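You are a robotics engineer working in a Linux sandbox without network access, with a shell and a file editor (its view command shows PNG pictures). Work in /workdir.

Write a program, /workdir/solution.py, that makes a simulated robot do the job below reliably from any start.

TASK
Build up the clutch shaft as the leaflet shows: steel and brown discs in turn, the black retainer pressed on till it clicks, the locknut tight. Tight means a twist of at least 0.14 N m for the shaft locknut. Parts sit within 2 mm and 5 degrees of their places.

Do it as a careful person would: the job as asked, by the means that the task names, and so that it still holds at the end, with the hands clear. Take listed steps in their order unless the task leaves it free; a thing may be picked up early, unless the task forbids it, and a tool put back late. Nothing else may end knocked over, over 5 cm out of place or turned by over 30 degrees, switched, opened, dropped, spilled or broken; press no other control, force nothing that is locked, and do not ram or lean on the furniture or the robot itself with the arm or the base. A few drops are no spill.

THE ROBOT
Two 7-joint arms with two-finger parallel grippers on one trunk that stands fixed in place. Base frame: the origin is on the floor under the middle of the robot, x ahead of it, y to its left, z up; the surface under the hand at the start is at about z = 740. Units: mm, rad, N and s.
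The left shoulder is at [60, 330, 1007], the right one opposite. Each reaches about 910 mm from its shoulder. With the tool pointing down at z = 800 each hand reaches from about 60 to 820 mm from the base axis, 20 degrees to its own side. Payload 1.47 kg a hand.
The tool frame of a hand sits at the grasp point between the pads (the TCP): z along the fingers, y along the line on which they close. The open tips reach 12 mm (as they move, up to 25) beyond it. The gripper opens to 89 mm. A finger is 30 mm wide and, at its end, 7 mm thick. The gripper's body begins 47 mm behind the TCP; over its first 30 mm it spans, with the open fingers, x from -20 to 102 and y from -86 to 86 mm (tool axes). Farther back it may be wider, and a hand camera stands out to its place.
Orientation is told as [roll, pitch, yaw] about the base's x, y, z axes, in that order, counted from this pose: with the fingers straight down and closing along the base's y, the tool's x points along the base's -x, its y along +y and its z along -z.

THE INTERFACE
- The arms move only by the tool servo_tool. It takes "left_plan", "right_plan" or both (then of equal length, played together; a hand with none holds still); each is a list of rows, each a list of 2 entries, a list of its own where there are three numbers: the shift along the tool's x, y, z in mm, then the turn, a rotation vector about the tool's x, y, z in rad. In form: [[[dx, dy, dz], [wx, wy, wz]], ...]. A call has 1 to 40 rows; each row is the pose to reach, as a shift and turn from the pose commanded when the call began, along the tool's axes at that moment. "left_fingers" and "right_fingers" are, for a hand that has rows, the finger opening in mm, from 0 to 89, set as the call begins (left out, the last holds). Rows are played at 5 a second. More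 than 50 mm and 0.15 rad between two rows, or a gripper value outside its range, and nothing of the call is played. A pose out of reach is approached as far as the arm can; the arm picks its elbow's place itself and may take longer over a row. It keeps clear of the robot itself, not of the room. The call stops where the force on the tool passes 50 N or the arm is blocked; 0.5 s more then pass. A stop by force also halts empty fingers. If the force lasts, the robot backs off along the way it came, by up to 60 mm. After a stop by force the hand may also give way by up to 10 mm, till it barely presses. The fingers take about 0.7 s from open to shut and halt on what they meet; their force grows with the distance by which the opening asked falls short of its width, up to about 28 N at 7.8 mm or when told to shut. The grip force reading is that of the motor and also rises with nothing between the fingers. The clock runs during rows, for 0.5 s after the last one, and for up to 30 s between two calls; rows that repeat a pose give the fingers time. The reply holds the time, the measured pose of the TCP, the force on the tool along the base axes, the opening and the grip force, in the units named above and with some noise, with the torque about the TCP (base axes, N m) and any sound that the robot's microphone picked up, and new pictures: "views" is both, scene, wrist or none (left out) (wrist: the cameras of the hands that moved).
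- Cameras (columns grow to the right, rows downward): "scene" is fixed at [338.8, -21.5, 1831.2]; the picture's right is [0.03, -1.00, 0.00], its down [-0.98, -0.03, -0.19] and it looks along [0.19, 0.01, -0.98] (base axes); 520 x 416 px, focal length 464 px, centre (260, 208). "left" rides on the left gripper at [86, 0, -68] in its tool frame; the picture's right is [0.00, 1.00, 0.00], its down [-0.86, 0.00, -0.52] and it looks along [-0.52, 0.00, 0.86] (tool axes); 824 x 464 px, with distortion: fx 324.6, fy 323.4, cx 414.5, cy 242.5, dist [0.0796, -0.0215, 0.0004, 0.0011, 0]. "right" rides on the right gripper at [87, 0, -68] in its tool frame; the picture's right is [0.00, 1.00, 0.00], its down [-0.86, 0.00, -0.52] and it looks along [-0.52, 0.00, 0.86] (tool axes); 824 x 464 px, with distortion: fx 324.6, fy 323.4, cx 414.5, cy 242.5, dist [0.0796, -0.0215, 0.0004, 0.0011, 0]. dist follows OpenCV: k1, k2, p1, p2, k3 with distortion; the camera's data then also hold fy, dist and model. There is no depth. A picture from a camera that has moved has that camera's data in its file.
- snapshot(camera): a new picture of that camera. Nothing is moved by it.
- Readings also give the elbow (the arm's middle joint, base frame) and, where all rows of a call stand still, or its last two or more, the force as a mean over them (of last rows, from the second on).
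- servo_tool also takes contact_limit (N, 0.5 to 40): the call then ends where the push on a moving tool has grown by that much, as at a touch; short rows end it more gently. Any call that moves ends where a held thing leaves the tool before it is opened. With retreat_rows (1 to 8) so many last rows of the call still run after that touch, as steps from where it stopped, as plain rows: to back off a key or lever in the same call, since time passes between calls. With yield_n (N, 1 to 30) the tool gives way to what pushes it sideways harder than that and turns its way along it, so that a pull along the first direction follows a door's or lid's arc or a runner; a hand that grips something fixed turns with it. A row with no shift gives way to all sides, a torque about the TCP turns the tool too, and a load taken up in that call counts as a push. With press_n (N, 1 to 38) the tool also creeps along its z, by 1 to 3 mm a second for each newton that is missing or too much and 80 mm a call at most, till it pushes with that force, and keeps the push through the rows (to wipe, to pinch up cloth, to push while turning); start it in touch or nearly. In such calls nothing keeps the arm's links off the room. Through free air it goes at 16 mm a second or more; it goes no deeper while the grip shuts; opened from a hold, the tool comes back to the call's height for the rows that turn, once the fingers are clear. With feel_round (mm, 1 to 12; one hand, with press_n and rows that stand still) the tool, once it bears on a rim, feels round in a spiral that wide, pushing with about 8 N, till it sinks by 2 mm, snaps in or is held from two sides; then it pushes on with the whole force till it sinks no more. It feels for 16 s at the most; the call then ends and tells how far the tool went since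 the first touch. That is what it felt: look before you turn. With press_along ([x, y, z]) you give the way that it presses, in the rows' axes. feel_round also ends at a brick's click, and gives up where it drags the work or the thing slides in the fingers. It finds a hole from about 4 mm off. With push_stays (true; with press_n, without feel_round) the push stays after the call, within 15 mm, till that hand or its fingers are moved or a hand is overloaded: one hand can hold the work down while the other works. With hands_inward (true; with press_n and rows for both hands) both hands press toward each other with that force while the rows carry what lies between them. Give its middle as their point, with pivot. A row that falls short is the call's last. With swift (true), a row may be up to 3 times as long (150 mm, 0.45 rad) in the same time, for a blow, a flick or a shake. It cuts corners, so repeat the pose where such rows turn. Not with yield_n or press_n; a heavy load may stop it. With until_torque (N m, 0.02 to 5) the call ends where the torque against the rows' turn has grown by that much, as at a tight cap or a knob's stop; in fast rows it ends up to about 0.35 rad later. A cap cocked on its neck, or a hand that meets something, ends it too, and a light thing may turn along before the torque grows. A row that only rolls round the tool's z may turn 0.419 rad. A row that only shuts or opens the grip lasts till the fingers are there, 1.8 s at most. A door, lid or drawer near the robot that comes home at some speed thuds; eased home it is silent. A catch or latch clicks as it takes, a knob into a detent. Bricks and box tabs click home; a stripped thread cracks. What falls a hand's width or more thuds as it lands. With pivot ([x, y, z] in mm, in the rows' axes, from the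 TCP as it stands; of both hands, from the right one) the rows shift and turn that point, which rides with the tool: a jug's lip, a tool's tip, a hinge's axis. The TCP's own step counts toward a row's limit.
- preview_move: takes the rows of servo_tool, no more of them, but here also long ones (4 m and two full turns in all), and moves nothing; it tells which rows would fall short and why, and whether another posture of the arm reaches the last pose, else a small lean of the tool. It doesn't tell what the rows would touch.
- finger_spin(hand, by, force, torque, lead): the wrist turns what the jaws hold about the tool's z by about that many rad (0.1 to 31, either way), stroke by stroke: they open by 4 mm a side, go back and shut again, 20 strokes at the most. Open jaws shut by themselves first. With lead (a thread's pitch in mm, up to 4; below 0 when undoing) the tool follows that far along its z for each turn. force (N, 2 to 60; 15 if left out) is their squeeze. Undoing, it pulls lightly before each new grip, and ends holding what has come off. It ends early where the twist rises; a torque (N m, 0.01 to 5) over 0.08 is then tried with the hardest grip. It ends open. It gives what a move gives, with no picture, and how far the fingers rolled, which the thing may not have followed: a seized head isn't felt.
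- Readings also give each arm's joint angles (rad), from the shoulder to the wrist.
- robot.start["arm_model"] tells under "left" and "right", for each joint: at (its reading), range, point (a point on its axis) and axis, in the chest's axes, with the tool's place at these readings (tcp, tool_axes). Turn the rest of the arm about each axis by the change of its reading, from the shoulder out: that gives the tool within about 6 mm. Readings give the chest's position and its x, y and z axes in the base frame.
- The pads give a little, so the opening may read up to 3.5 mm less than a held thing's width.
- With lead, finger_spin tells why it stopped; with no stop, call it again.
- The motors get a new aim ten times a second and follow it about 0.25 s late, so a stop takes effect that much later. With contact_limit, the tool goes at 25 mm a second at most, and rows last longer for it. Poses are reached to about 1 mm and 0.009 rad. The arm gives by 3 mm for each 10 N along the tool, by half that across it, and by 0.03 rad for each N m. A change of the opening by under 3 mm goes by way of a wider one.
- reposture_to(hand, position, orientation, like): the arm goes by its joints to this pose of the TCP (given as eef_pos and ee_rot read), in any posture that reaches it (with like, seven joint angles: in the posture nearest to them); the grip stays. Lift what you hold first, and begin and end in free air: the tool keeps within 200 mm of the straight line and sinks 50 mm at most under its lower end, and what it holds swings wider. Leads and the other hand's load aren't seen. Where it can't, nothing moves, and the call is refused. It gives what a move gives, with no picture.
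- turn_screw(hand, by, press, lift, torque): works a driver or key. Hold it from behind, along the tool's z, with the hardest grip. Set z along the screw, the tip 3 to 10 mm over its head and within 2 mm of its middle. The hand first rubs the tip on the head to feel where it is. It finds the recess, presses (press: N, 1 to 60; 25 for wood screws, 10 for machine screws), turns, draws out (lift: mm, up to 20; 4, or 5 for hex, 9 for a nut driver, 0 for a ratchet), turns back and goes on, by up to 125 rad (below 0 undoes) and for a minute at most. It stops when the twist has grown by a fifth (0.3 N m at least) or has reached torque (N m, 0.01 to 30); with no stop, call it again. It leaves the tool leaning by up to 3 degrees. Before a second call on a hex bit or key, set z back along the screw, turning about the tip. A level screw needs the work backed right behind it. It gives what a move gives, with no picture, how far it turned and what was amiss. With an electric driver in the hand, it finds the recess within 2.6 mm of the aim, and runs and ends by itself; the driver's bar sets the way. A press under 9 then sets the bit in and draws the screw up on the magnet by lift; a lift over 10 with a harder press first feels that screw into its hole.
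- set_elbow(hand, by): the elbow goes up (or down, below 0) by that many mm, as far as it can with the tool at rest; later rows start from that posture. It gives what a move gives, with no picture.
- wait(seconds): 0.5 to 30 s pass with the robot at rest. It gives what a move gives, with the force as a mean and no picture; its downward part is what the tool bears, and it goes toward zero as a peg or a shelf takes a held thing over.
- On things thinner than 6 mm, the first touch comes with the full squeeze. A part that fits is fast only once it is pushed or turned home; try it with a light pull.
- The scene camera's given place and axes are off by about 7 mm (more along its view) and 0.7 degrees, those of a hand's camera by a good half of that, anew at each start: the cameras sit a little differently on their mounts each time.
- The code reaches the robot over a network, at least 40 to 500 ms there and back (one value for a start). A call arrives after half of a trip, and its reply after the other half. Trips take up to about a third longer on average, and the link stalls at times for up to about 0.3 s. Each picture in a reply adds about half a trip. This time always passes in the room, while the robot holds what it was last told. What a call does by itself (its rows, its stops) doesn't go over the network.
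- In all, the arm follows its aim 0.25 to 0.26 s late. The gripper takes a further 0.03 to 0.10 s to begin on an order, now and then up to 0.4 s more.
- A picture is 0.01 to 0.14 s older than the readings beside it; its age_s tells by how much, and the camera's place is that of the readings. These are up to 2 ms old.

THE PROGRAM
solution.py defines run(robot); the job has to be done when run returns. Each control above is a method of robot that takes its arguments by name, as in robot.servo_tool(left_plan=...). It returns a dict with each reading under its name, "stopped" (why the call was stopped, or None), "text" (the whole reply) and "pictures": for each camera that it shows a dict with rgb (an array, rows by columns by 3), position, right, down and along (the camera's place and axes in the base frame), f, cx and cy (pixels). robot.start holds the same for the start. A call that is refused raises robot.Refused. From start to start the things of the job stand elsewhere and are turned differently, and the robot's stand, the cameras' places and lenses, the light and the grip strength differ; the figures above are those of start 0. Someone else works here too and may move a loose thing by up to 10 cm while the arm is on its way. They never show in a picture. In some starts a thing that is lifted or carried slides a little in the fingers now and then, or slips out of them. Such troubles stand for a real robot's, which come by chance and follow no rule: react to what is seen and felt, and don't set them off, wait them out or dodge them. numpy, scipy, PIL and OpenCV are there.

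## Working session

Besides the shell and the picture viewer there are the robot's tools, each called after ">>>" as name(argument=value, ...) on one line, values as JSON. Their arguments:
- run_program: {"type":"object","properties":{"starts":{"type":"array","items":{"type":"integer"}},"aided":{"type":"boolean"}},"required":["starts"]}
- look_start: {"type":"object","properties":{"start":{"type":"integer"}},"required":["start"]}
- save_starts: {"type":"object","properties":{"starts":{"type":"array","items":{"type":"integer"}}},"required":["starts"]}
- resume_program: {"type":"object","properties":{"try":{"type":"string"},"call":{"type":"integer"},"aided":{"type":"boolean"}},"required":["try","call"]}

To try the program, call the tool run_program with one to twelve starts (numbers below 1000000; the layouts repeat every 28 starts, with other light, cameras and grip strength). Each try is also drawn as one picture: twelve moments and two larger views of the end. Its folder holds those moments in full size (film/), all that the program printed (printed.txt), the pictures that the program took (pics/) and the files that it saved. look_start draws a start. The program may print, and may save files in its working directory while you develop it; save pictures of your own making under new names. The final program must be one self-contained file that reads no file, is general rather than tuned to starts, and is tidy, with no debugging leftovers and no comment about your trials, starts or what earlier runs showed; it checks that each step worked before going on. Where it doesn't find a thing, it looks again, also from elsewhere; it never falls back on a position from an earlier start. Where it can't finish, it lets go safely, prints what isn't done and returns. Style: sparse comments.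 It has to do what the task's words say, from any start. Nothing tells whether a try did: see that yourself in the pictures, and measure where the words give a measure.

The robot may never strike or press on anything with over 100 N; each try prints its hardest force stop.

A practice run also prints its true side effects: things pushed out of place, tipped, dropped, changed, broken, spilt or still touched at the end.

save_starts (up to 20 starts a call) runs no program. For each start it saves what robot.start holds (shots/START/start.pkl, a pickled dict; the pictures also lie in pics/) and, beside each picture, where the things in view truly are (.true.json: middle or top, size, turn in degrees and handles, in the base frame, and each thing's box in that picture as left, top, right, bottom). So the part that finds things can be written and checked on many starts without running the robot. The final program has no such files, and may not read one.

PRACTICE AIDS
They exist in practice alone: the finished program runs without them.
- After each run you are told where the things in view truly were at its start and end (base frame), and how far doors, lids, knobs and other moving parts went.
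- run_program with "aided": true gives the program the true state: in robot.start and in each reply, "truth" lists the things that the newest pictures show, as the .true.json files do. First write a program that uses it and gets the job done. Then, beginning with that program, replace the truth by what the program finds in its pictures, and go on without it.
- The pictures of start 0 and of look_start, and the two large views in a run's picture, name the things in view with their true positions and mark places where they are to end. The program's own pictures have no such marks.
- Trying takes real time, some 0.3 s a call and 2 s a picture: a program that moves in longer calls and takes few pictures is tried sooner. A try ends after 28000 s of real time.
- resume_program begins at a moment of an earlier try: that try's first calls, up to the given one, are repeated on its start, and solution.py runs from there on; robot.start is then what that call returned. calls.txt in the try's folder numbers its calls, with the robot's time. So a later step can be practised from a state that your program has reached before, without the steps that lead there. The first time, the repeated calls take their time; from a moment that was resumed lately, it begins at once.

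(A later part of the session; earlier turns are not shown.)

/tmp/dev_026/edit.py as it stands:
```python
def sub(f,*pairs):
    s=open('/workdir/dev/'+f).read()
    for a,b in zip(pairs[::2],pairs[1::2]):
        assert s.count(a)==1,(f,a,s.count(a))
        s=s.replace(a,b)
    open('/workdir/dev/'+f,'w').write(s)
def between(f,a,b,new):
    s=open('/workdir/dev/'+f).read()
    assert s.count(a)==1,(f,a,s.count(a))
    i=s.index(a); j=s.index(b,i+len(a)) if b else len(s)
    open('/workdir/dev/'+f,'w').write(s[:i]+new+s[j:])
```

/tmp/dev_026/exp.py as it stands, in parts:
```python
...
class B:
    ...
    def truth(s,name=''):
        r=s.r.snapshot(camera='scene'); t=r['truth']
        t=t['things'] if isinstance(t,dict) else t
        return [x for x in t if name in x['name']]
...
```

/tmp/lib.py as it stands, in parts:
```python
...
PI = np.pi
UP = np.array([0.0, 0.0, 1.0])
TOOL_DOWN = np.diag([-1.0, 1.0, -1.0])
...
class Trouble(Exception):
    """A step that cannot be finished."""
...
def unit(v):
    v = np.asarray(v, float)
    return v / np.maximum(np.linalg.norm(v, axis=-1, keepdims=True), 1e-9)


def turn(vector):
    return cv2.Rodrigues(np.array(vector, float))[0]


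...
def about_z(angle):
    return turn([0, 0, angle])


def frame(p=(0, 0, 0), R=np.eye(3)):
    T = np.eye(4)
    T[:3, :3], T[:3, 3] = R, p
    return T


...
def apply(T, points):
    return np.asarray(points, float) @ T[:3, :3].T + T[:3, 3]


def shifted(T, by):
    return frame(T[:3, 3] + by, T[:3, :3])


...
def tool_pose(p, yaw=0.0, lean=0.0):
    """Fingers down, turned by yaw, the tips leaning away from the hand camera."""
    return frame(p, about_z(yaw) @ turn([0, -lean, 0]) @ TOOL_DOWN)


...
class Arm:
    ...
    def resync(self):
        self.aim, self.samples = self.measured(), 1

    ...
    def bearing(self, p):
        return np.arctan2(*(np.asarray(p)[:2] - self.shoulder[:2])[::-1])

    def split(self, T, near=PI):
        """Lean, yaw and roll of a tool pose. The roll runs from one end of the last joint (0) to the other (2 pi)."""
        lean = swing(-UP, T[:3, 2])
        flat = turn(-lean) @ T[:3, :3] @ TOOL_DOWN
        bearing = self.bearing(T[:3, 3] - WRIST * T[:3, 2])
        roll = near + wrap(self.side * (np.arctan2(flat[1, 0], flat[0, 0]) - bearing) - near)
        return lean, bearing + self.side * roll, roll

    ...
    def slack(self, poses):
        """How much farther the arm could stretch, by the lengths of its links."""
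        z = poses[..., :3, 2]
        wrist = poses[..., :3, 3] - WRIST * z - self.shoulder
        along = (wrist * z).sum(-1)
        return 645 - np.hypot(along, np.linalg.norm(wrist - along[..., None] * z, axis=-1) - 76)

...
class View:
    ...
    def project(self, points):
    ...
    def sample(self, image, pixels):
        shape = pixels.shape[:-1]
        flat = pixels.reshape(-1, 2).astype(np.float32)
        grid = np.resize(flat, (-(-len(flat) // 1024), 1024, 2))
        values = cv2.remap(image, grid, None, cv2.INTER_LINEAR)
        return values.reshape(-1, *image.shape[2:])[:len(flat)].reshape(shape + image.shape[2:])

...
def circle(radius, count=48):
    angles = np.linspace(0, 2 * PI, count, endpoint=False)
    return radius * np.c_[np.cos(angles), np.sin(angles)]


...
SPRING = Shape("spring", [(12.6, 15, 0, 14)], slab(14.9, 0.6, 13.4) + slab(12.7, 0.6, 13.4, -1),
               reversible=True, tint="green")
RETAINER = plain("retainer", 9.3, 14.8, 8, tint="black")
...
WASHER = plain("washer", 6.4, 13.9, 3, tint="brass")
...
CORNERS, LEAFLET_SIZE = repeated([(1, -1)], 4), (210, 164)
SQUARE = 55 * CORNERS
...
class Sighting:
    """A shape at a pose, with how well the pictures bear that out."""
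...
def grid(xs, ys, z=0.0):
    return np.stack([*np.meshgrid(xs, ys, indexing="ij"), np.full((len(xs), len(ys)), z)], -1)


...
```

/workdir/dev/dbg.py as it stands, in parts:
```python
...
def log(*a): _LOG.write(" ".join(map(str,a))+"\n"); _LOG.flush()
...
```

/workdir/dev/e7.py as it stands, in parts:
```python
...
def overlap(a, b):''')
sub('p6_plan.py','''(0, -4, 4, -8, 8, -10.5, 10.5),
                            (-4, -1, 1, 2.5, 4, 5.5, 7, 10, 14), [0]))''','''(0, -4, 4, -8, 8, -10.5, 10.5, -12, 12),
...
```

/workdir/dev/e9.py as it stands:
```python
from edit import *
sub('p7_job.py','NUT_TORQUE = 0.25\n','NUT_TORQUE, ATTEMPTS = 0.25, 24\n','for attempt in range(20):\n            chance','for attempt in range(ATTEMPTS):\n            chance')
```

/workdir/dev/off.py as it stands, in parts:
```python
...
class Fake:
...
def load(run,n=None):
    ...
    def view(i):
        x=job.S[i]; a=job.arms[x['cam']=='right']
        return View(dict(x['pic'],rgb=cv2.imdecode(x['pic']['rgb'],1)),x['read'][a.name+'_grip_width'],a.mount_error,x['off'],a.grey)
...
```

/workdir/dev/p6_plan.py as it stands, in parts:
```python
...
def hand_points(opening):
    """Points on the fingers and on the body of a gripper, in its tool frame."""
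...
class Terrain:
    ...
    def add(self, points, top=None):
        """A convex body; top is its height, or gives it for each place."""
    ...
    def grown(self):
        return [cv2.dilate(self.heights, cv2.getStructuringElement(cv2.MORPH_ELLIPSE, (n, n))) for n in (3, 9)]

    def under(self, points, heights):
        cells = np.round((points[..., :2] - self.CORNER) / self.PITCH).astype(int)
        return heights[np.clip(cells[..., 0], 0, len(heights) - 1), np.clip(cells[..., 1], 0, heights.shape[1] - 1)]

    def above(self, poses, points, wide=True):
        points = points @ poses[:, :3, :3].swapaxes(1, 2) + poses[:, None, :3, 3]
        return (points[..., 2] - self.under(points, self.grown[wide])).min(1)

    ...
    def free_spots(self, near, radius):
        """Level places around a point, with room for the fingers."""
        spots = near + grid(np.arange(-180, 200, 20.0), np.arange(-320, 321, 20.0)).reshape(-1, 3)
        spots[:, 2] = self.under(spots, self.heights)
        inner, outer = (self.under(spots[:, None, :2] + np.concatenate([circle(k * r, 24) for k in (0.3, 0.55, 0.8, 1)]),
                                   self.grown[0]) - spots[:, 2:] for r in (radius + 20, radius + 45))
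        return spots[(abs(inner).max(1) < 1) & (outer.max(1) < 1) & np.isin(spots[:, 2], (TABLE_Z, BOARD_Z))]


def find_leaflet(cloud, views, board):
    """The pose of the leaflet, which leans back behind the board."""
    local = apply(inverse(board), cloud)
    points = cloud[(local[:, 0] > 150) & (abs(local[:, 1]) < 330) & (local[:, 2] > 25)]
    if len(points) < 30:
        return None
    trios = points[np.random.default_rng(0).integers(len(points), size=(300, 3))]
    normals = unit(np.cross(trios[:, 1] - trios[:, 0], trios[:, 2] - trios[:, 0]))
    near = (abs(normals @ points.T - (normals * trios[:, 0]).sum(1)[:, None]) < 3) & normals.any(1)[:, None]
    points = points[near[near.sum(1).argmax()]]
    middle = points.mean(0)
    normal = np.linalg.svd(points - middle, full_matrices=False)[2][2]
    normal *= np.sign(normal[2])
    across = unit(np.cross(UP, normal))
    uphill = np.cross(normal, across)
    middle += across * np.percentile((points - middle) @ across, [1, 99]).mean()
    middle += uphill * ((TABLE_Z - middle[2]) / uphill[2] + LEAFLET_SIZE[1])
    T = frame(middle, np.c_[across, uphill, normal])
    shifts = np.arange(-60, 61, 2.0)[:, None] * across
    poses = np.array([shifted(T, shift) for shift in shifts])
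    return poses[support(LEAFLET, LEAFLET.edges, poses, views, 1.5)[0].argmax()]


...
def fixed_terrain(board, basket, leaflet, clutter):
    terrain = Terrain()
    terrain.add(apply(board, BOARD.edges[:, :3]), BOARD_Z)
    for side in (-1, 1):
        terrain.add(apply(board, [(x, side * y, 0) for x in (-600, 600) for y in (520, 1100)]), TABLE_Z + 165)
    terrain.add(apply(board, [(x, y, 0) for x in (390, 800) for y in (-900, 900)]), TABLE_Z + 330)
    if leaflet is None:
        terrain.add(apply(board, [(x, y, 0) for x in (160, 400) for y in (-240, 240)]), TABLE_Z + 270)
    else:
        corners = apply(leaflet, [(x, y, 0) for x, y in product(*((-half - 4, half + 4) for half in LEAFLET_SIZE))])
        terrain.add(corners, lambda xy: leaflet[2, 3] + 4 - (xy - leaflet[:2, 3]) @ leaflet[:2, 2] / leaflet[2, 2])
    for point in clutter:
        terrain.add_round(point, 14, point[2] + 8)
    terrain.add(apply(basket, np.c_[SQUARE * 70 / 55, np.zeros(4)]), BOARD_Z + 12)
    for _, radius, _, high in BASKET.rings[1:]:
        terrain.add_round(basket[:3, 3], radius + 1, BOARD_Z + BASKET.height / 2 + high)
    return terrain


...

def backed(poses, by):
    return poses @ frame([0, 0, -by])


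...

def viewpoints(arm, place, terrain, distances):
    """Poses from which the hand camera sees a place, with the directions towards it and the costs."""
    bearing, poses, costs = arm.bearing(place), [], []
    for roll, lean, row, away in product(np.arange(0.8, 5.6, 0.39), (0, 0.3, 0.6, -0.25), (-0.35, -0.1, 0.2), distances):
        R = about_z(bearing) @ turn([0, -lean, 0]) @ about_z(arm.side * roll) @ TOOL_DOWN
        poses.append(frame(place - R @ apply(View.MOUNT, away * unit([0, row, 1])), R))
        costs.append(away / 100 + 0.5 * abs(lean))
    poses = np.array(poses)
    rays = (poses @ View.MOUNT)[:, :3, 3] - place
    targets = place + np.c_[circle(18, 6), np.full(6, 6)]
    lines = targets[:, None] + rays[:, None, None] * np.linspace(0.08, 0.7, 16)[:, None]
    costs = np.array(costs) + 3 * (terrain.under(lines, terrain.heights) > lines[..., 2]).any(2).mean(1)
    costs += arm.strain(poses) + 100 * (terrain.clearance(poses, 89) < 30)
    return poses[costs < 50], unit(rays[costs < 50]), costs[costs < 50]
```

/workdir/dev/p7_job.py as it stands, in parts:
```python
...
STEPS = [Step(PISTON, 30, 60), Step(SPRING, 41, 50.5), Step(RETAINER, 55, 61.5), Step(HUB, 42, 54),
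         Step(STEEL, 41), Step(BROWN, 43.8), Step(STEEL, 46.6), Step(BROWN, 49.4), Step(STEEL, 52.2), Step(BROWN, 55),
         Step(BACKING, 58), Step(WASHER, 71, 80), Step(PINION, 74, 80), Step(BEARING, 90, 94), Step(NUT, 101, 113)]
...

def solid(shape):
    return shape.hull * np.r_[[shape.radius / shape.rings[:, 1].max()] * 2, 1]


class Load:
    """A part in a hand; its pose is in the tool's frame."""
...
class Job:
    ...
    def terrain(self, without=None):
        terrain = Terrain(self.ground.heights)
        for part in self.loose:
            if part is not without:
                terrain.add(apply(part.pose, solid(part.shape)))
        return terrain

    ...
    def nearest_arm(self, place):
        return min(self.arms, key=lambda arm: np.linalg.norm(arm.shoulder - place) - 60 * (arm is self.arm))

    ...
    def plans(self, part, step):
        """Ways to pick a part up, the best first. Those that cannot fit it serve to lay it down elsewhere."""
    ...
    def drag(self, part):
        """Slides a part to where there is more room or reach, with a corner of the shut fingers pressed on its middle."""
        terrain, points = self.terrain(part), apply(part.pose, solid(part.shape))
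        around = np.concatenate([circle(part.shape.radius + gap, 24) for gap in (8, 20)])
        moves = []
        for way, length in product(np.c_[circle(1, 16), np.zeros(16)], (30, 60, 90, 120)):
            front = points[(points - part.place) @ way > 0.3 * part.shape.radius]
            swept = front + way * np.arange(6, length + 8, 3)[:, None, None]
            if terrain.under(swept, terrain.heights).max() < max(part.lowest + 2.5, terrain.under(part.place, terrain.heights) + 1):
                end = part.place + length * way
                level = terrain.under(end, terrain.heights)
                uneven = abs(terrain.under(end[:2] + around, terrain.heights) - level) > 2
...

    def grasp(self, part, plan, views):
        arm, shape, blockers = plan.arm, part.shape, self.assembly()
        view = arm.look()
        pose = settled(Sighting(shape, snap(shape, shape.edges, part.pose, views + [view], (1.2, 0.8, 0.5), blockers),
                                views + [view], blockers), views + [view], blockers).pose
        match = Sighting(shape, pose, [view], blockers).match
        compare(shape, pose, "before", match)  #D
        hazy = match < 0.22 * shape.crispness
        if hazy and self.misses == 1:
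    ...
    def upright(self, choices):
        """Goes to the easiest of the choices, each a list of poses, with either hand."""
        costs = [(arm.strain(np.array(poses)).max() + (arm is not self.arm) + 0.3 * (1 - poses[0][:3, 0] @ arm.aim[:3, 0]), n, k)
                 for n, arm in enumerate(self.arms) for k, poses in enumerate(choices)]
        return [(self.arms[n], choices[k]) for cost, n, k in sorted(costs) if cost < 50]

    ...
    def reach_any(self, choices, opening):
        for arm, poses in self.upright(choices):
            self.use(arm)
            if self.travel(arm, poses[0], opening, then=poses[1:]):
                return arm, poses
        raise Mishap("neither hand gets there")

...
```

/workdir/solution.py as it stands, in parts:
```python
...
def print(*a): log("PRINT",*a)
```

>>> run_program(starts=[43,50,55,32], aided=true)

```text
start 43: the program ran to its end; ended at 2032 s after 1432 calls; force stops 0; side effects: cs pinion was dropped, not set down; cs piston was dropped, not set down; cs backing was dropped, not set down; picture: runs/028_start43/film.png
truly, at the start (base frame, mm): clutch piston middle [439.0, 192.0, 751.0], turned 108.0 degrees; green return spring middle [558.0, 220.0, 759.0], turned -143.0 degrees; splined hub middle [789.0, -359.0, 762.0], turned -116.0 degrees; lugged steel disc middle [710.0, 85.0, 762.0], turned -90.0 degrees; brown sintered disc middle [710.0, -125.0, 762.0], turned -90.0 degrees; lugged steel disc middle [640.0, 185.0, 762.0], turned -90.0 degrees; brown sintered disc middle [640.0, -225.0, 762.0], turned -90.0 degrees; lugged steel disc middle [710.0, 285.0, 762.0], turned -90.0 degrees; brown sintered disc middle [710.0, -325.0, 762.0], turned -90.0 degrees; thick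 backing disc middle [733.0, 185.0, 765.0], turned -90.0 degrees; brass thrust washer middle [530.0, -145.0, 762.0], turned -90.0 degrees; clutch pinion middle [447.0, -256.0, 748.0], turned -113.0 degrees; blue sealed bearing middle [623.0, -155.0, 757.0], turned 132.0 degrees; black spring retainer middle [894.0, 234.0, 744.0], turned -75.0 degrees; shaft locknut middle [479.0, -344.0, 759.0], turned 180.0 degrees; clutch basket middle [555.0, -20.0, 811.0], turned -90.0 degrees
truly, at the end (base frame, mm): clutch piston middle [396.0, 81.0, 751.0], turned 135.0 degrees; green return spring middle [613.0, 50.0, 759.0], turned -155.0 degrees; splined hub middle [338.0, 15.0, 754.0], turned -38.0 degrees; lugged steel disc middle [376.0, -299.0, 741.0], turned -90.0 degrees; brown sintered disc middle [720.0, -266.0, 753.0], turned -90.0 degrees; lugged steel disc middle [649.0, 251.0, 756.0], turned -100.0 degrees; brown sintered disc middle [416.0, 239.0, 741.0], turned 88.0 degrees; lugged steel disc middle [645.0, 239.0, 760.0], turned -65.0 degrees; brown sintered disc middle [396.0, 202.0, 743.0], turned -67.0 degrees; thick backing disc middle [716.0, -19.0, 756.0], turned -135.0 degrees; brass thrust washer middle [535.0, 202.0, 753.0], turned 90.0 degrees; clutch pinion middle [535.0, -240.0, 760.0], turned -102.0 degrees; blue sealed bearing middle [396.0, -199.0, 745.0], turned 113.0 degrees; black spring retainer middle [553.0, 116.0, 756.0], turned -116.0 degrees; shaft locknut middle [395.0, -119.0, 747.0], turned -97.0 degrees; teal t-shirt middle [373.0, 702.0, 794.0], its own corners (two of the hem, then the upper outer ends) [[433.0, 709.0, 746.0], [422.0, 735.0, 745.0], [454.0, 703.0, 758.0], [411.0, 798.0, 783.0]], the middle of its top edge [353.0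, 752.0, 848.0], 10% lying open

start 50: the program ran to its end; ended at 2945 s after 1750 calls; force stops 0; side effects: cs piston was dropped, not set down; cs pinion was dropped, not set down; cs backing was dropped, not set down; picture: runs/028_start50/film.png
truly, at the start (base frame, mm): clutch piston middle [736.0, -29.0, 763.0], turned -4.0 degrees; green return spring middle [459.0, 330.0, 747.0], turned -42.0 degrees; splined hub middle [645.0, -131.0, 766.0], turned 103.0 degrees; lugged steel disc middle [710.0, 85.0, 762.0], turned -90.0 degrees; brown sintered disc middle [710.0, -125.0, 762.0], turned -90.0 degrees; lugged steel disc middle [640.0, 185.0, 762.0], turned -90.0 degrees; brown sintered disc middle [640.0, -225.0, 762.0], turned -90.0 degrees; lugged steel disc middle [710.0, 285.0, 762.0], turned -90.0 degrees; brown sintered disc middle [710.0, -325.0, 762.0], turned -90.0 degrees; thick backing disc middle [733.0, 185.0, 765.0], turned -90.0 degrees; brass thrust washer middle [530.0, -145.0, 762.0], turned -90.0 degrees; clutch pinion middle [461.0, -294.0, 756.0], turned 160.0 degrees; blue sealed bearing middle [850.0, -328.0, 745.0], turned 25.0 degrees; black spring retainer middle [440.0, 66.0, 744.0], turned -64.0 degrees; shaft locknut middle [479.0, -166.0, 759.0], turned -135.0 degrees; clutch basket middle [555.0, -20.0, 811.0], turned -90.0 degrees
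truly, at the end (base frame, mm): clutch piston middle [396.0, 82.0, 751.0], turned -23.0 degrees; green return spring middle [396.0, -199.0, 747.0], turned -55.0 degrees; splined hub middle [395.0, -18.0, 754.0], turned 82.0 degrees; lugged steel disc middle [595.0, 280.0, 753.0], turned -113.0 degrees; brown sintered disc middle [713.0, -105.0, 760.0], turned -97.0 degrees; lugged steel disc middle [573.0, 161.0, 758.0], turned -87.0 degrees; brown sintered disc middle [395.0, 200.0, 741.0], turned -50.0 degrees; lugged steel disc middle [678.0, 66.0, 759.0], turned -92.0 degrees; brown sintered disc middle [691.0, -111.0, 763.0], turned -90.0 degrees; thick backing disc middle [376.0, -300.0, 744.0], turned -45.0 degrees; brass thrust washer middle [622.0, 41.0, 753.0], turned 134.0 degrees; clutch pinion middle [534.0, -241.0, 760.0], turned 158.0 degrees; blue sealed bearing middle [535.0, 201.0, 757.0], turned 81.0 degrees; black spring retainer middle [559.0, 123.0, 756.0], turned 162.0 degrees; shaft locknut middle [394.0, -118.0, 747.0], turned 173.0 degrees; orange cloth middle [561.0, -548.0, 758.0], its own corners [[546.0, -565.0, 741.0], [500.0, -489.0, 741.0], [581.0, -458.0, 741.0], [600.0, -623.0, 741.0]], 26% lying open

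start 55: the program crashed; ended at 1777 s after 1195 calls; force stops 0; side effects: cs backing is still touched; cs hub was dropped, not set down; cs backing was dropped, not set down; cs piston was dropped, not set down; cs pinion was dropped, not set down; picture: runs/028_start55/film.png
truly, at the start (base frame, mm): clutch piston middle [507.0, 172.0, 758.0], turned 116.0 degrees; green return spring middle [562.0, 317.0, 754.0], turned -170.0 degrees; splined hub middle [512.0, -199.0, 762.0], turned 64.0 degrees; lugged steel disc middle [760.0, 35.0, 762.0], turned -90.0 degrees; brown sintered disc middle [760.0, -175.0, 762.0], turned -90.0 degrees; lugged steel disc middle [690.0, 135.0, 762.0], turned -90.0 degrees; brown sintered disc middle [690.0, -275.0, 762.0], turned -90.0 degrees; lugged steel disc middle [760.0, 235.0, 762.0], turned -90.0 degrees; brown sintered disc middle [760.0, -375.0, 762.0], turned -90.0 degrees; thick backing disc middle [783.0, 135.0, 765.0], turned -90.0 degrees; brass thrust washer middle [580.0, -195.0, 762.0], turned -90.0 degrees; clutch pinion middle [674.0, -378.0, 760.0], turned -40.0 degrees; blue sealed bearing middle [606.0, -311.0, 757.0], turned 0.0 degrees; black spring retainer middle [609.0, 131.0, 756.0], turned -73.0 degrees; shaft locknut middle [542.0, -413.0, 759.0], turned -30.0 degrees; clutch basket middle [605.0, -70.0, 811.0], turned -90.0 degrees
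truly, at the end (base frame, mm): clutch piston middle [446.0, -149.0, 751.0], turned 118.0 degrees; green return spring middle [444.0, 108.0, 747.0], turned -149.0 degrees; splined hub middle [585.0, 72.0, 766.0], turned -113.0 degrees; lugged steel disc middle [425.0, -367.0, 741.0], turned -158.0 degrees; lugged steel disc middle [566.0, 153.0, 753.0], turned -90.0 degrees; brown sintered disc middle [646.0, -369.0, 753.0], turned -112.0 degrees; lugged steel disc middle [707.0, 65.0, 753.0], turned -89.0 degrees; brown sintered disc middle [701.0, -77.0, 753.0], turned -73.0 degrees; thick backing disc middle [747.0, 3.0, 810.0], turned -84.0 degrees; brass thrust washer middle [444.0, 192.0, 741.0], turned -44.0 degrees; clutch pinion middle [425.0, -248.0, 748.0], turned -42.0 degrees; blue sealed bearing middle [586.0, -291.0, 757.0], turned -9.0 degrees; black spring retainer middle [449.0, -52.0, 744.0], turned 55.0 degrees; shaft locknut middle [447.0, 30.0, 747.0], turned -75.0 degrees; clutch kit board middle [675.0, -70.0, 751.0], turned -90.0 degrees; clutch basket middle [605.0, -70.0, 811.0], turned -90.0 degrees
Traceback (most recent call last):
  File "solution.py", line 2053, in run
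    robot.save(); job.leave()
                  ~~~~~~~~~^^
  File "solution.py", line 1932, in leave
    self.set_down()
    ~~~~~~~~~~~~~^^
  File "solution.py", line 1603, in set_down
    reach = [np.minimum(other.slack(np.array([tool_pose(spot + 40 * UP) for spot in spots])),
                        ~~~~~~~~~~~^^^^^^^^^^^^^^^^^^^^^^^^^^^^^^^^^^^^^^^^^^^^^^^^^^^^^^^^^
  File "solution.py", line 174, in slack
    z = poses[..., :3, 2]
        ~~~~~^^^^^^^^^^^^
IndexError: too many indices for array: array is 1-dimensional, but 2 were indexed

start 32: the program ran to its end; ended at 1798 s after 1244 calls; force stops 0; side effects: cs pinion was dropped, not set down; cs backing was dropped, not set down; cs piston was dropped, not set down; cs hub was dropped, not set down; picture: runs/028_start32/film.png
truly, at the start (base frame, mm): clutch piston middle [455.0, -228.0, 758.0], turned 180.0 degrees; green return spring middle [481.0, 72.0, 759.0], turned -43.0 degrees; splined hub middle [822.0, -376.0, 754.0], turned 69.0 degrees; lugged steel disc middle [710.0, -15.0, 762.0], turned -90.0 degrees; brown sintered disc middle [710.0, -225.0, 762.0], turned -90.0 degrees; lugged steel disc middle [640.0, 85.0, 762.0], turned -90.0 degrees; brown sintered disc middle [640.0, -325.0, 762.0], turned -90.0 degrees; lugged steel disc middle [710.0, 185.0, 762.0], turned -90.0 degrees; brown sintered disc middle [710.0, -425.0, 762.0], turned -90.0 degrees; thick backing disc middle [733.0, 85.0, 765.0], turned -90.0 degrees; brass thrust washer middle [530.0, -245.0, 762.0], turned -90.0 degrees; clutch pinion middle [733.0, -325.0, 760.0], turned -90.0 degrees; blue sealed bearing middle [611.0, -223.0, 757.0], turned 35.0 degrees; black spring retainer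 middle [556.0, 209.0, 756.0], turned 154.0 degrees; shaft locknut middle [613.0, -454.0, 759.0], turned 102.0 degrees; teal t-shirt middle [372.0, 603.0, 794.0], its own corners (two of the hem, then the upper outer ends) [[432.0, 609.0, 746.0], [421.0, 635.0, 745.0], [453.0, 603.0, 758.0], [411.0, 698.0, 783.0]], the middle of its top edge [353.0, 652.0, 848.0], 10% lying open
truly, at the end (base frame, mm): clutch piston middle [395.0, -120.0, 751.0], turned 149.0 degrees; green return spring middle [516.0, 101.0, 759.0], turned -63.0 degrees; splined hub middle [556.0, 20.0, 766.0], turned -112.0 degrees; lugged steel disc middle [711.0, -16.0, 762.0], turned -90.0 degrees; brown sintered disc middle [394.0, 82.0, 741.0], turned -68.0 degrees; lugged steel disc middle [376.0, 200.0, 741.0], turned -90.0 degrees; brown sintered disc middle [568.0, -312.0, 753.0], turned -100.0 degrees; lugged steel disc middle [495.0, 35.0, 753.0], turned -89.0 degrees; brown sintered disc middle [623.0, -178.0, 761.0], turned -99.0 degrees; thick backing disc middle [375.0, -360.0, 746.0], turned -89.0 degrees; brass thrust washer middle [396.0, -335.0, 741.0], turned -76.0 degrees; clutch pinion middle [396.0, -239.0, 748.0], turned -102.0 degrees; blue sealed bearing middle [535.0, -340.0, 757.0], turned 24.0 degrees; black spring retainer middle [699.0, -117.0, 756.0], turned 168.0 degrees; shaft locknut middle [395.0, -19.0, 747.0], turned 157.0 degrees; grey laundry tote middle [480.0, 590.0, 782.0], turned -180.0 degrees
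```

```bash
cd /workdir; cat > dev/dig2.sh <<'E'
#!/bin/bash
for r in "$@"; do echo "== $r"; grep -E "^STEP|^MISHAP|^DROP|^DONE|^FAILED|  close |  plan |  drag|Traceback" /workdir/runs/$r/log.txt | python -c "
import sys,re
o=''
for l in sys.stdin:
    l=l.strip()
    if l.startswith('STEP'): o+=('\n'+l[5:-2]+':' if l.endswith(' 0') else ' |')
    elif l.startswith('close'):
        m=re.search(r'tilt (\d+) yaw \S+ m (\S+)(?: \| err \[(.*?)\] true tilt (\d+))?',l); e=max(abs(float(x)) for x in m[3].split()) if m[3] else -1
        o+=f' t{m[1]}'+(f'/{m[4]}' if m[4] and min(abs(int(m[4])-int(m[1])),abs(180-int(m[4])-int(m[1])))>6 else '')+f' m{m[2][1:]}'+(f' e{e:.0f}' if e>2.5 else '')
    elif l.startswith('plan'): o+=' F' if 'True' in l else ' R'
    elif l.startswith('MISHAP'): o+={'fingers':'','was':' !GONE','meant':' !MISS','lay':'','moved':' !MOVED','found':' !NOTFOUND','there':' !NOREACH'}.get(l.split()[-1],' !'+l[7:])
    else: o+=' '+l.split()[0]
print(o)"; done
E
chmod +x dev/dig2.sh; dev/dig2.sh 028_start43 028_start50 028_start55 028_start32
```

```text
== 028_start43

retainer: t0 m.69 R | t3 m.82 F DROP | t2 m.77 R | t1 m.79 F DROP | t1 m.79 F DONE
hub: t24 m.51 R | t1 m.55 F DROP | t175 m.54 R | t91 m.44 R | t1 m.53 F DROP | t91 m.43 R | t1 m.48 F DONE
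piston: t1 m.75 F DROP | t1 m.75 F DROP | t7 m.64 F DONE
locknut: t3 m.58 F DROP | t3 m.62 R | t4 m.61 F DROP | t180 m.75 R | t99 m.47 R | t1 m.60 F DONE
pinion: t1 m.51 F DROP | t1 m.54 F DROP | t19 m.57 F DONE
bearing: t3 m.67 F DROP | t1 m.72 F DROP | t0 m.67 R | t1 m.68 F DONE
spring: t1 m.75 F DROP | t1 m.70 | t0 m.73 | t1 m.71 | t1 m.73 | t0 m.73 | t1 m.72 | t1 m.71 | t1 m.73 | t1 m.71 | t0 m.75 | t1 m.74 FAILED
brown disc: t2 m.64 F DROP | t1 m.64 F DROP | t0 m.46 F !MISS | t1 m.50 F DONE
washer: t3 m.74 F DROP | t6 m.70 drag | !GONE | t5 m.71 F DROP | t5 m.75 F DONE
steel disc: t0 m.79 F DROP | t0 m.57 F !MISS | t14 m.57 F DROP | t1 m.76 F DONE
backing disc: t1 m.78 F DROP | t1 m.73 F DROP | t0 m.75 F DONE
== 028_start50

retainer: t0 m.76 F DROP | t5 m.74 F DROP | t2 m.79 F | t2 m.77 F DONE
hub: !GONE | t1 m.63 F DROP | t176 m.55 R | t89 m.44 R | t2 m.49 F DROP | t1 m.62 F | t2 m.46 F DONE
piston: t1 m.71 R | t0 m.76 F DROP | t10 m.70 F DROP | t27 m.71 F DONE
locknut: t1 m.59 F DROP | t14/101 m.26 e6 !GONE | t98 m.57 R | t1 m.62 F DROP | t179 m.72 R | | t97 m.49 R | t3 m.60 F DONE
pinion: t18 m.47 F DROP | t0 m.57 F DROP | t18 m.52 F | t16 m.51 F DONE
bearing: t1 m.71 R | | t2 m.73 F DROP | t2 m.72 F DROP | t1 m.68 F DONE
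spring: t0 m.64 R | t1 m.68 F DROP | t1 m.74 F DROP | t1 m.74 F DONE
brown disc: t1 m.67 F DROP | t18 m.51 F !MISS | t1 m.71 F DROP | t14 m.64 F DONE
washer: t8/0 m.74 F DROP | t41 m.69 drag | !GONE | t3 m.72 | t2 m.73 | t3 m.69 | t10/180 m.72 | t7/180 m.68 | t7/180 m.73 | t6 m.66 | t1 m.71 | t5 m.68 FAILED
steel disc: t1 m.77 F DROP | t1 m.73 F DROP | t1 m.67 R | t0 m.77 F DONE
backing disc: t0 m.78 F DROP | t0 m.77 F DROP | t2 m.80 F | t1 m.70 F | t0 m.68 F DONE
== 028_start55

retainer: t3 m.79 F DROP | t1 m.79 F DROP | t34 m.64 F DONE
hub: t26 m.49 F DROP | t91 m.43 R | t1 m.56 F DROP | t154 m.54 R | t90 m.46 R | t1 m.61 F DONE
piston: t15 m.66 F DROP | t0 m.76 F DROP | t2 m.73 F DONE
locknut: t6 m.58 F DROP | t1 m.62 R | t2 m.60 F DROP | t179 m.73 R | t97 m.44 R | t3 m.57 F DONE
pinion: t0 m.54 F DROP | t2 m.59 F DROP | t1 m.58 F DONE
bearing: t1 m.68 F DROP | t37 m.59 R | t1 m.73 F DROP | t0 m.73 F DONE
spring: t88 m.59 R | t7/180 m.57 F DROP | t1 m.71 F DROP | t0 m.75 F DONE
brown disc: t1 m.68 F DROP | t1 m.54 F DROP | t12 m.70 F DONE
washer: t4 m.73 F DROP | t6 m.73 e3 F DROP | t4 m.74 F DONE
steel disc: t0 m.77 F DROP | t1 m.78 F DROP | t1 m.81 F DONE
backing disc: t1 m.78 F DROP | t12 m.74 R | Traceback
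== 028_start32

retainer: t2 m.80 F DROP | t2 m.82 F DROP | t3 m.78 R | t4 m.77 F DONE
hub: t1 m.60 R | t1 m.59 F DROP | t2 m.55 F DROP | t180 m.60 R | t88 m.43 R | t1 m.58 F DONE
piston: t15 m.77 F DROP | t0 m.72 F DROP | t0 m.78 F DONE
locknut: t4 m.64 F DROP | t3 m.63 F DROP | t38 m.54 R | t3 m.59 F DONE
pinion: t0 m.55 F DROP | t1 m.50 F DROP | t22 m.59 F DONE
bearing: t1 m.68 F DROP | t1 m.71 R | t2 m.69 F DROP | t2 m.70 F DONE
spring: t1 m.72 F DROP | t1 m.76 F DROP | t1 m.76 F DONE
brown disc: t1 m.65 F DROP | t4 m.62 F DROP | t4 m.62 F DONE
washer: t4 m.71 F !MISS | t33 m.62 R | t4 m.76 F DROP | t1 m.73 F DROP | t6 m.75 F DONE
steel disc: t0 m.74 F DROP | t0 m.77 F DROP | t16 m.65 F DONE
backing disc: t1 m.74 F DROP | t15 m.74 F DROP | t0 m.73 F DONE
```

```bash
cd /workdir/dev; cat > t1.py <<'E'
from off import *
ims=[]
for run,shape,xy in (('028_start43',SPRING,(613,50)),('028_start50',WASHER,(622,41))):
    j=load(run); ids=[i for i in range(len(j.S)) if any(abs(t['centre'][0]-xy[0])<3 and abs(t['centre'][1]-xy[1])<3 for t in j.truth(i,shape))]
    g=grid(np.arange(95,-95,-0.5),np.arange(95,-95,-0.5),764)+j.basket[:3,3]*[1,1,0]
    sc=[(j.view(i).sample(j.view(i).clear,j.view(i).project(g)).mean()*unit(j.view(i).eye-g[190,190])[2]**4,i) for i in ids[:30]]
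    for _,i in sorted(sc)[-3:]:
        v=j.view(i); im=v.sample(v.rgb,v.project(g))[...,::-1].copy()
        for k in (-70,-55,55,70): cv2.line(im,(190+2*k,0),(190+2*k,12),(0,0,255)); cv2.line(im,(0,190+2*k),(12,190+2*k),(0,0,255))
        ims.append(im)
cv2.imwrite('m.png',np.vstack([np.hstack(ims[:3]),np.hstack(ims[3:])]))
E
python t1.py
```

```text
(no output)
```

View /workdir/dev/m.png

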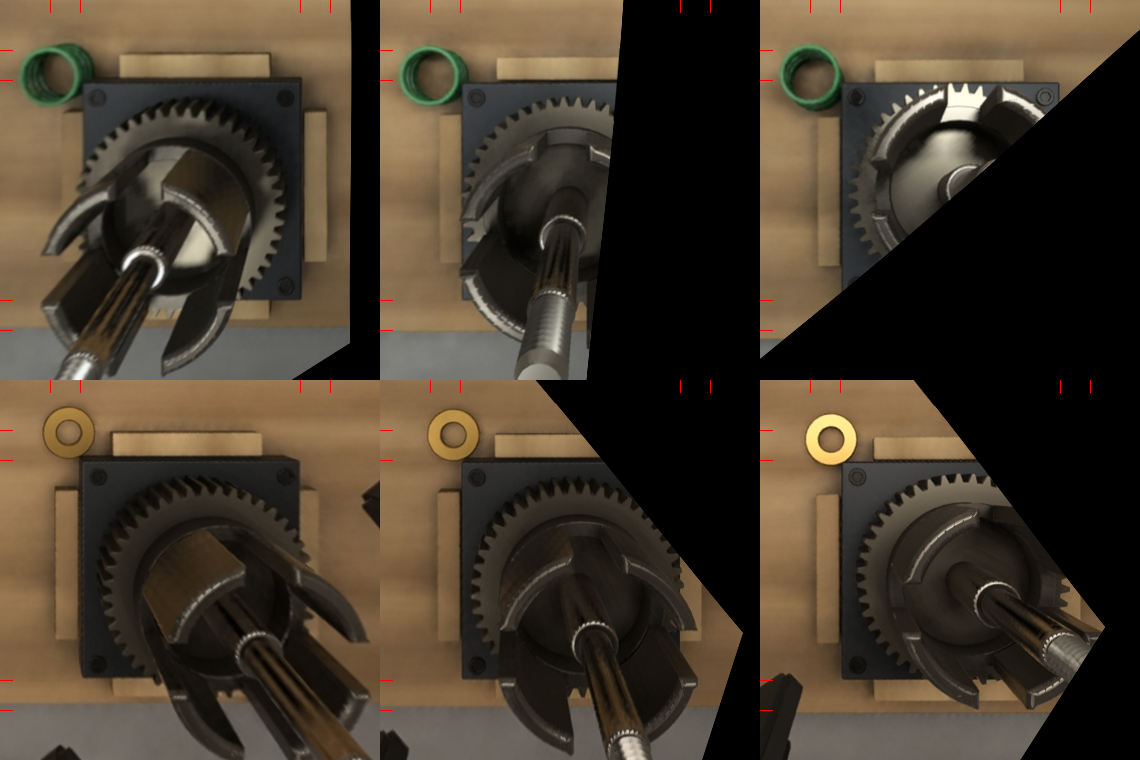

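```bash
cd /workdir/dev; cat > e10.py <<'E'
from edit import *
sub('p6_plan.py','''    terrain.add(apply(basket, np.c_[SQUARE * 70 / 55, np.zeros(4)]), BOARD_Z + 12)
''','''    for size in ((56, 56), (39, 68), (68, 39)):
        terrain.add(apply(basket, np.c_[CORNERS * size, np.zeros(4)]), BOARD_Z + 12)
''')
between('p6_plan.py','''        inner, outer = (self.under(spots[:, None, :2]''','''

def find_leaflet''','''        rings = np.concatenate([circle(k, 24) for k in (0.3, 0.55, 0.8, 1)])
        for margin in (20, 12, 5):
            inner, outer = (self.under(spots[:, None, :2] + (radius + gap) * rings, self.grown[0]) - spots[:, 2:]
                            for gap in (margin, 2.2 * margin))
            free = (abs(inner).max(1) < 1) & (outer.max(1) < 1) & np.isin(spots[:, 2], (TABLE_Z, BOARD_Z))
            if free.sum() > 4:
                return spots[free]
        raise Trouble("there is no free spot on the table")
''')
sub('p6_plan.py','''def viewpoints(''','''def drags(part, terrain, arms):
    """Level shifts that would take a part to more room or into easier reach, with their costs."""
    points, around = apply(part.pose, solid(part.shape)), np.concatenate([circle(part.shape.radius + gap, 24) for gap in (8, 20)])
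    for way, length in product(np.c_[circle(1, 16), np.zeros(16)], (30, 60, 90, 120)):
        front, end = points[(points - part.place) @ way > 0.3 * part.shape.radius], part.place + length * way
        swept = terrain.under(front + way * np.arange(6, length + 8, 3)[:, None, None], terrain.heights)
        if swept.max() < max(part.lowest + 2.5, terrain.under(part.place, terrain.heights) + 1):
            uneven = abs(terrain.under(end[:2] + around, terrain.heights) - terrain.under(end, terrain.heights)) > 2
            reach = max(arm.slack(tool_pose(end + 30 * UP)) for arm in arms)
            yield 3 * uneven.mean() + max(0, 35 - reach) / 15 + length / 200, length * way


def drag_poses(part, move, terrain, bearing):
    """Poses with a corner of the shut fingers on the middle of a part, that stay clear along a move."""
    top, (fingers, body) = np.r_[part.place[:2], apply(part.pose, part.shape.hull)[:, 2].max()], hand_points(2)
    for way, lean, yaw in product((-0.5, 0, 0.5, 1.5, -1.5, 3), (0.2, 0.45, 0.65, 0.85), np.arange(0, 2 * PI, PI / 8)):
        R = about_z(bearing + way) @ turn([0, -lean, 0]) @ about_z(yaw) @ TOOL_DOWN
        ends = fingers @ R.T
        T = frame(top - ends[ends[:, 2] < ends[:, 2].min() + 1.5].mean(0), R)
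        poses = np.array([shifted(T, s * move) for s in np.linspace(0, 1, 8)])
        if terrain.above(poses, body).min() > 6 + min(12, top[2] - part.lowest) and terrain.above(poses, fingers, False).min() > -1:
            yield T


def viewpoints(''','''def backed(poses, by):''','''def solid(shape):
    return shape.hull * np.r_[[shape.radius / shape.rings[:, 1].max()] * 2, 1]


def backed(poses, by):''')
sub('p7_job.py','''def solid(shape):
    return shape.hull * np.r_[[shape.radius / shape.rings[:, 1].max()] * 2, 1]


''','')
between('p7_job.py','''        terrain, points = self.terrain(part), apply(part.pose, solid(part.shape))
        around''','''    def grasp(self''','''        terrain, bearing = self.terrain(part), self.nearest_arm(part.place).bearing(part.place)
        for _, move in sorted(drags(part, terrain, self.arms), key=lambda drag: drag[0] + 0.3 * self.dice.random())[:12]:
            choices = [[shifted(T, 25 * UP), T, shifted(T, move)] for T in drag_poses(part, move, terrain, bearing)]
            if self.upright(choices):
                break
        else:
            return
        arm, (_, start, _) = self.reach_any(choices, 2)
        log("  drag", move, arm.name, arm.split(start))  #D
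        arm.move(shifted(start, 6 * UP), step=10)
        arm.move(shifted(start, -(2 * (part.place[2] - part.lowest) + 3) * UP), step=1.5, contact_limit=2.5)
        arm.move(shifted(arm.aim, move), step=4, press_n=3, press_along=(-arm.aim[2, :3]).tolist())
        arm.resync()
        arm.move(shifted(arm.aim, 40 * UP), step=10)
        self.loose[self.loose.index(part)] = Sighting(part.shape, shifted(part.pose, 0.85 * move), [])

''')
E
python e10.py; cat > t1.py <<'E'
from off import *
for run,shape,p in (('028_start43',SPRING,(613,50,759)),('028_start50',WASHER,(622,41,753.5)),('026_start29',RETAINER,(497,-47,756))):
    j=load(run); board=frame([*apply(j.basket,[70,0,0])[:2],752],j.basket[:3,:3]); j.ground=fixed_terrain(board,j.basket,j.leaflet,[])
    part=Sighting(shape,frame(p),[]); j.loose=[q for q in j.loose if q.shape is not shape]+[part]
    t=time.time(); P=j.plans(part,[s for s in STEPS if s.shape is shape][0]); print(len(P),P[:1] and (P[0].cost,P[0].fitting),time.time()-t)
    T=j.terrain(part); t=time.time()
    for c,m in sorted(drags(part,T,j.arms),key=lambda d:d[0])[:3]: print(c,m,len(j.upright([[x,shifted(x,m)] for x in drag_poses(part,m,T,j.nearest_arm(part.place).bearing(part.place))])),time.time()-t)
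E
python t1.py; cd ..;  for r in runs/028* runs/026*; do awk -v r=${r#runs/} '/before / {b=$2" "$3" "$4" "$5" "$6; d=0} /^DROP/ {d=1} /^ +#[0-9]+ [0-9]+s/ {l2=l; l=$5" "$6" "$7; t=$2} /MISHAP.*slipped/ && !d {print r, "from", b, "noticed at", l2; w=1} w && /(found) / && /err/ {print "      ->", $0; w=0}' $r/log.txt; done | sed 's/  */ /g' | cut -c1-110
```

```text
1133 (np.float64(3.26), False) 0.8801431655883789
0.15 [27.72 11.48  0.  ] 170 0.07200169563293457
0.15 [21.21 21.21  0.  ] 166 0.13820362091064453
0.15 [11.48 27.72  0.  ] 172 0.2026832103729248
28 (np.float64(5.5), False) 0.5756289958953857
0.15 [30.  0.  0.] 61 0.06075859069824219
0.15 [21.21 21.21  0.  ] 58 0.11549687385559082
0.15 [11.48 27.72  0.  ] 60 0.1706550121307373
423 (np.float64(3.8800000000000003), False) 0.8821167945861816
0.3 [42.43 42.43  0.  ] 178 0.06817150115966797
0.3 [22.96 55.43  0.  ] 202 0.13144373893737793
0.3 [-60.   0.   0.] 227 0.1956648826599121
028_start50 from retainer [546.24 159.72 755.99] tilt noticed at [546.1, 160.4, 980.2]
 -> found retainer [483.05 179.97 755.31] tilt 1 yaw 0 m 0.74 | err [ 0.05 -0.03 -0.69] true tilt 180
028_start50 from hub [625.41 243.32 766.48] tilt noticed at [394.0, 2.2, 816.5]
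 -> found hub [397.22 6.02 753.52] tilt 0 yaw 15 m 0.54 | err [ 0.22 0.02 -0.48] true tilt 0 dyaw -1.1
028_start50 from locknut [589.41 62.82 758.98] tilt noticed at [410.1, -92.7, 899.5]
 -> found locknut [ 450.42 -176.16 752.66] tilt 100 yaw 142 m 0.36 | err [ 0.42 0.84 -0.34] true tilt 101 dyaw
028_start50 from pinion [ 724.17 -158.49 766.87] noticed at [726.7, -175.3, 836.4]
 -> found steel disc [639.7 186.56 761.63] tilt 1 yaw 1 m 0.79 | err [ 0.7 0.56 -0.37] true tilt 0 dyaw 0.4
028_start50 from bearing [ 850.75 -328.17 745. noticed at [585.4, 112.1, 851.1]
 -> found bearing [648.88 -2.75 757.17] tilt 1 yaw -0 m 0.73 | err [-0.12 0.25 0.17] true tilt 0
028_start50 from backing disc [662.27 -41.85 755.96] noticed at [385.0, -288.5, 848.8]
 -> found backing disc [ 369.59 -237.77 742.75] tilt 1 yaw 33 m 0.62 | err [-0.41 0.23 -1.25] true tilt 0 dyaw
028_start50 from backing disc [ 369.79 -237.16 noticed at [362.7, -242.5, 807.6]
 -> found backing disc [ 368.98 -237.21 743.17] tilt 0 yaw 32 m 0.62 | err [-0.02 0.79 -0.83] true tilt 0 dyaw
026_start40 from spring [805.91 169.3 747.02] tilt noticed at [590.8, 65.2, 849.7]
 -> found spring [686.49 139.6 759.32] tilt 1 yaw 0 m 0.72 | err [-0.51 -0.4 0.32] true tilt 180
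026_start48 from piston [ 455.66 -146.84 757.2 noticed at [442.7, -146.3, 827.5]
 -> found piston [ 453.71 -146.78 757.78] tilt 15 yaw -61 m 0.64 | err [-0.29 0.22 0.78] true tilt 15
026_start48 from steel disc [709.7 185.28 762.46] noticed at [640.9, 52.3, 939.7]
 -> found steel disc [690.51 146.02 758.18] tilt 10 yaw 80 m 0.78 | err [-0.49 0.02 -0.82] true tilt 10 dyaw 0
026_start48 from brown disc [ 710.08 -224.74 noticed at [709.7, -224.3, 832.2]
 -> found brown disc [ 709.67 -225.56 763.39] tilt 0 yaw 26 m 0.62 | err [-0.33 0.44 1.39] true tilt 0 dyaw -0
026_start48 from steel disc [622.38 43.71 758.43] noticed at [615.2, 43.6, 826.6]
 -> found steel disc [621.48 43.85 757.91] tilt 11 yaw 0 m 0.75 | err [ 0.48 -0.15 -1.09] true tilt 11 dyaw -0
026_start48 from steel disc [621.25 44.05 758.32] noticed at [616.4, 44.2, 820.3]
 -> found steel disc [619.66 44.27 758.12] tilt 10 yaw 0 m 0.71 | err [-0.34 0.27 -0.88] true tilt 10 dyaw -0.
```

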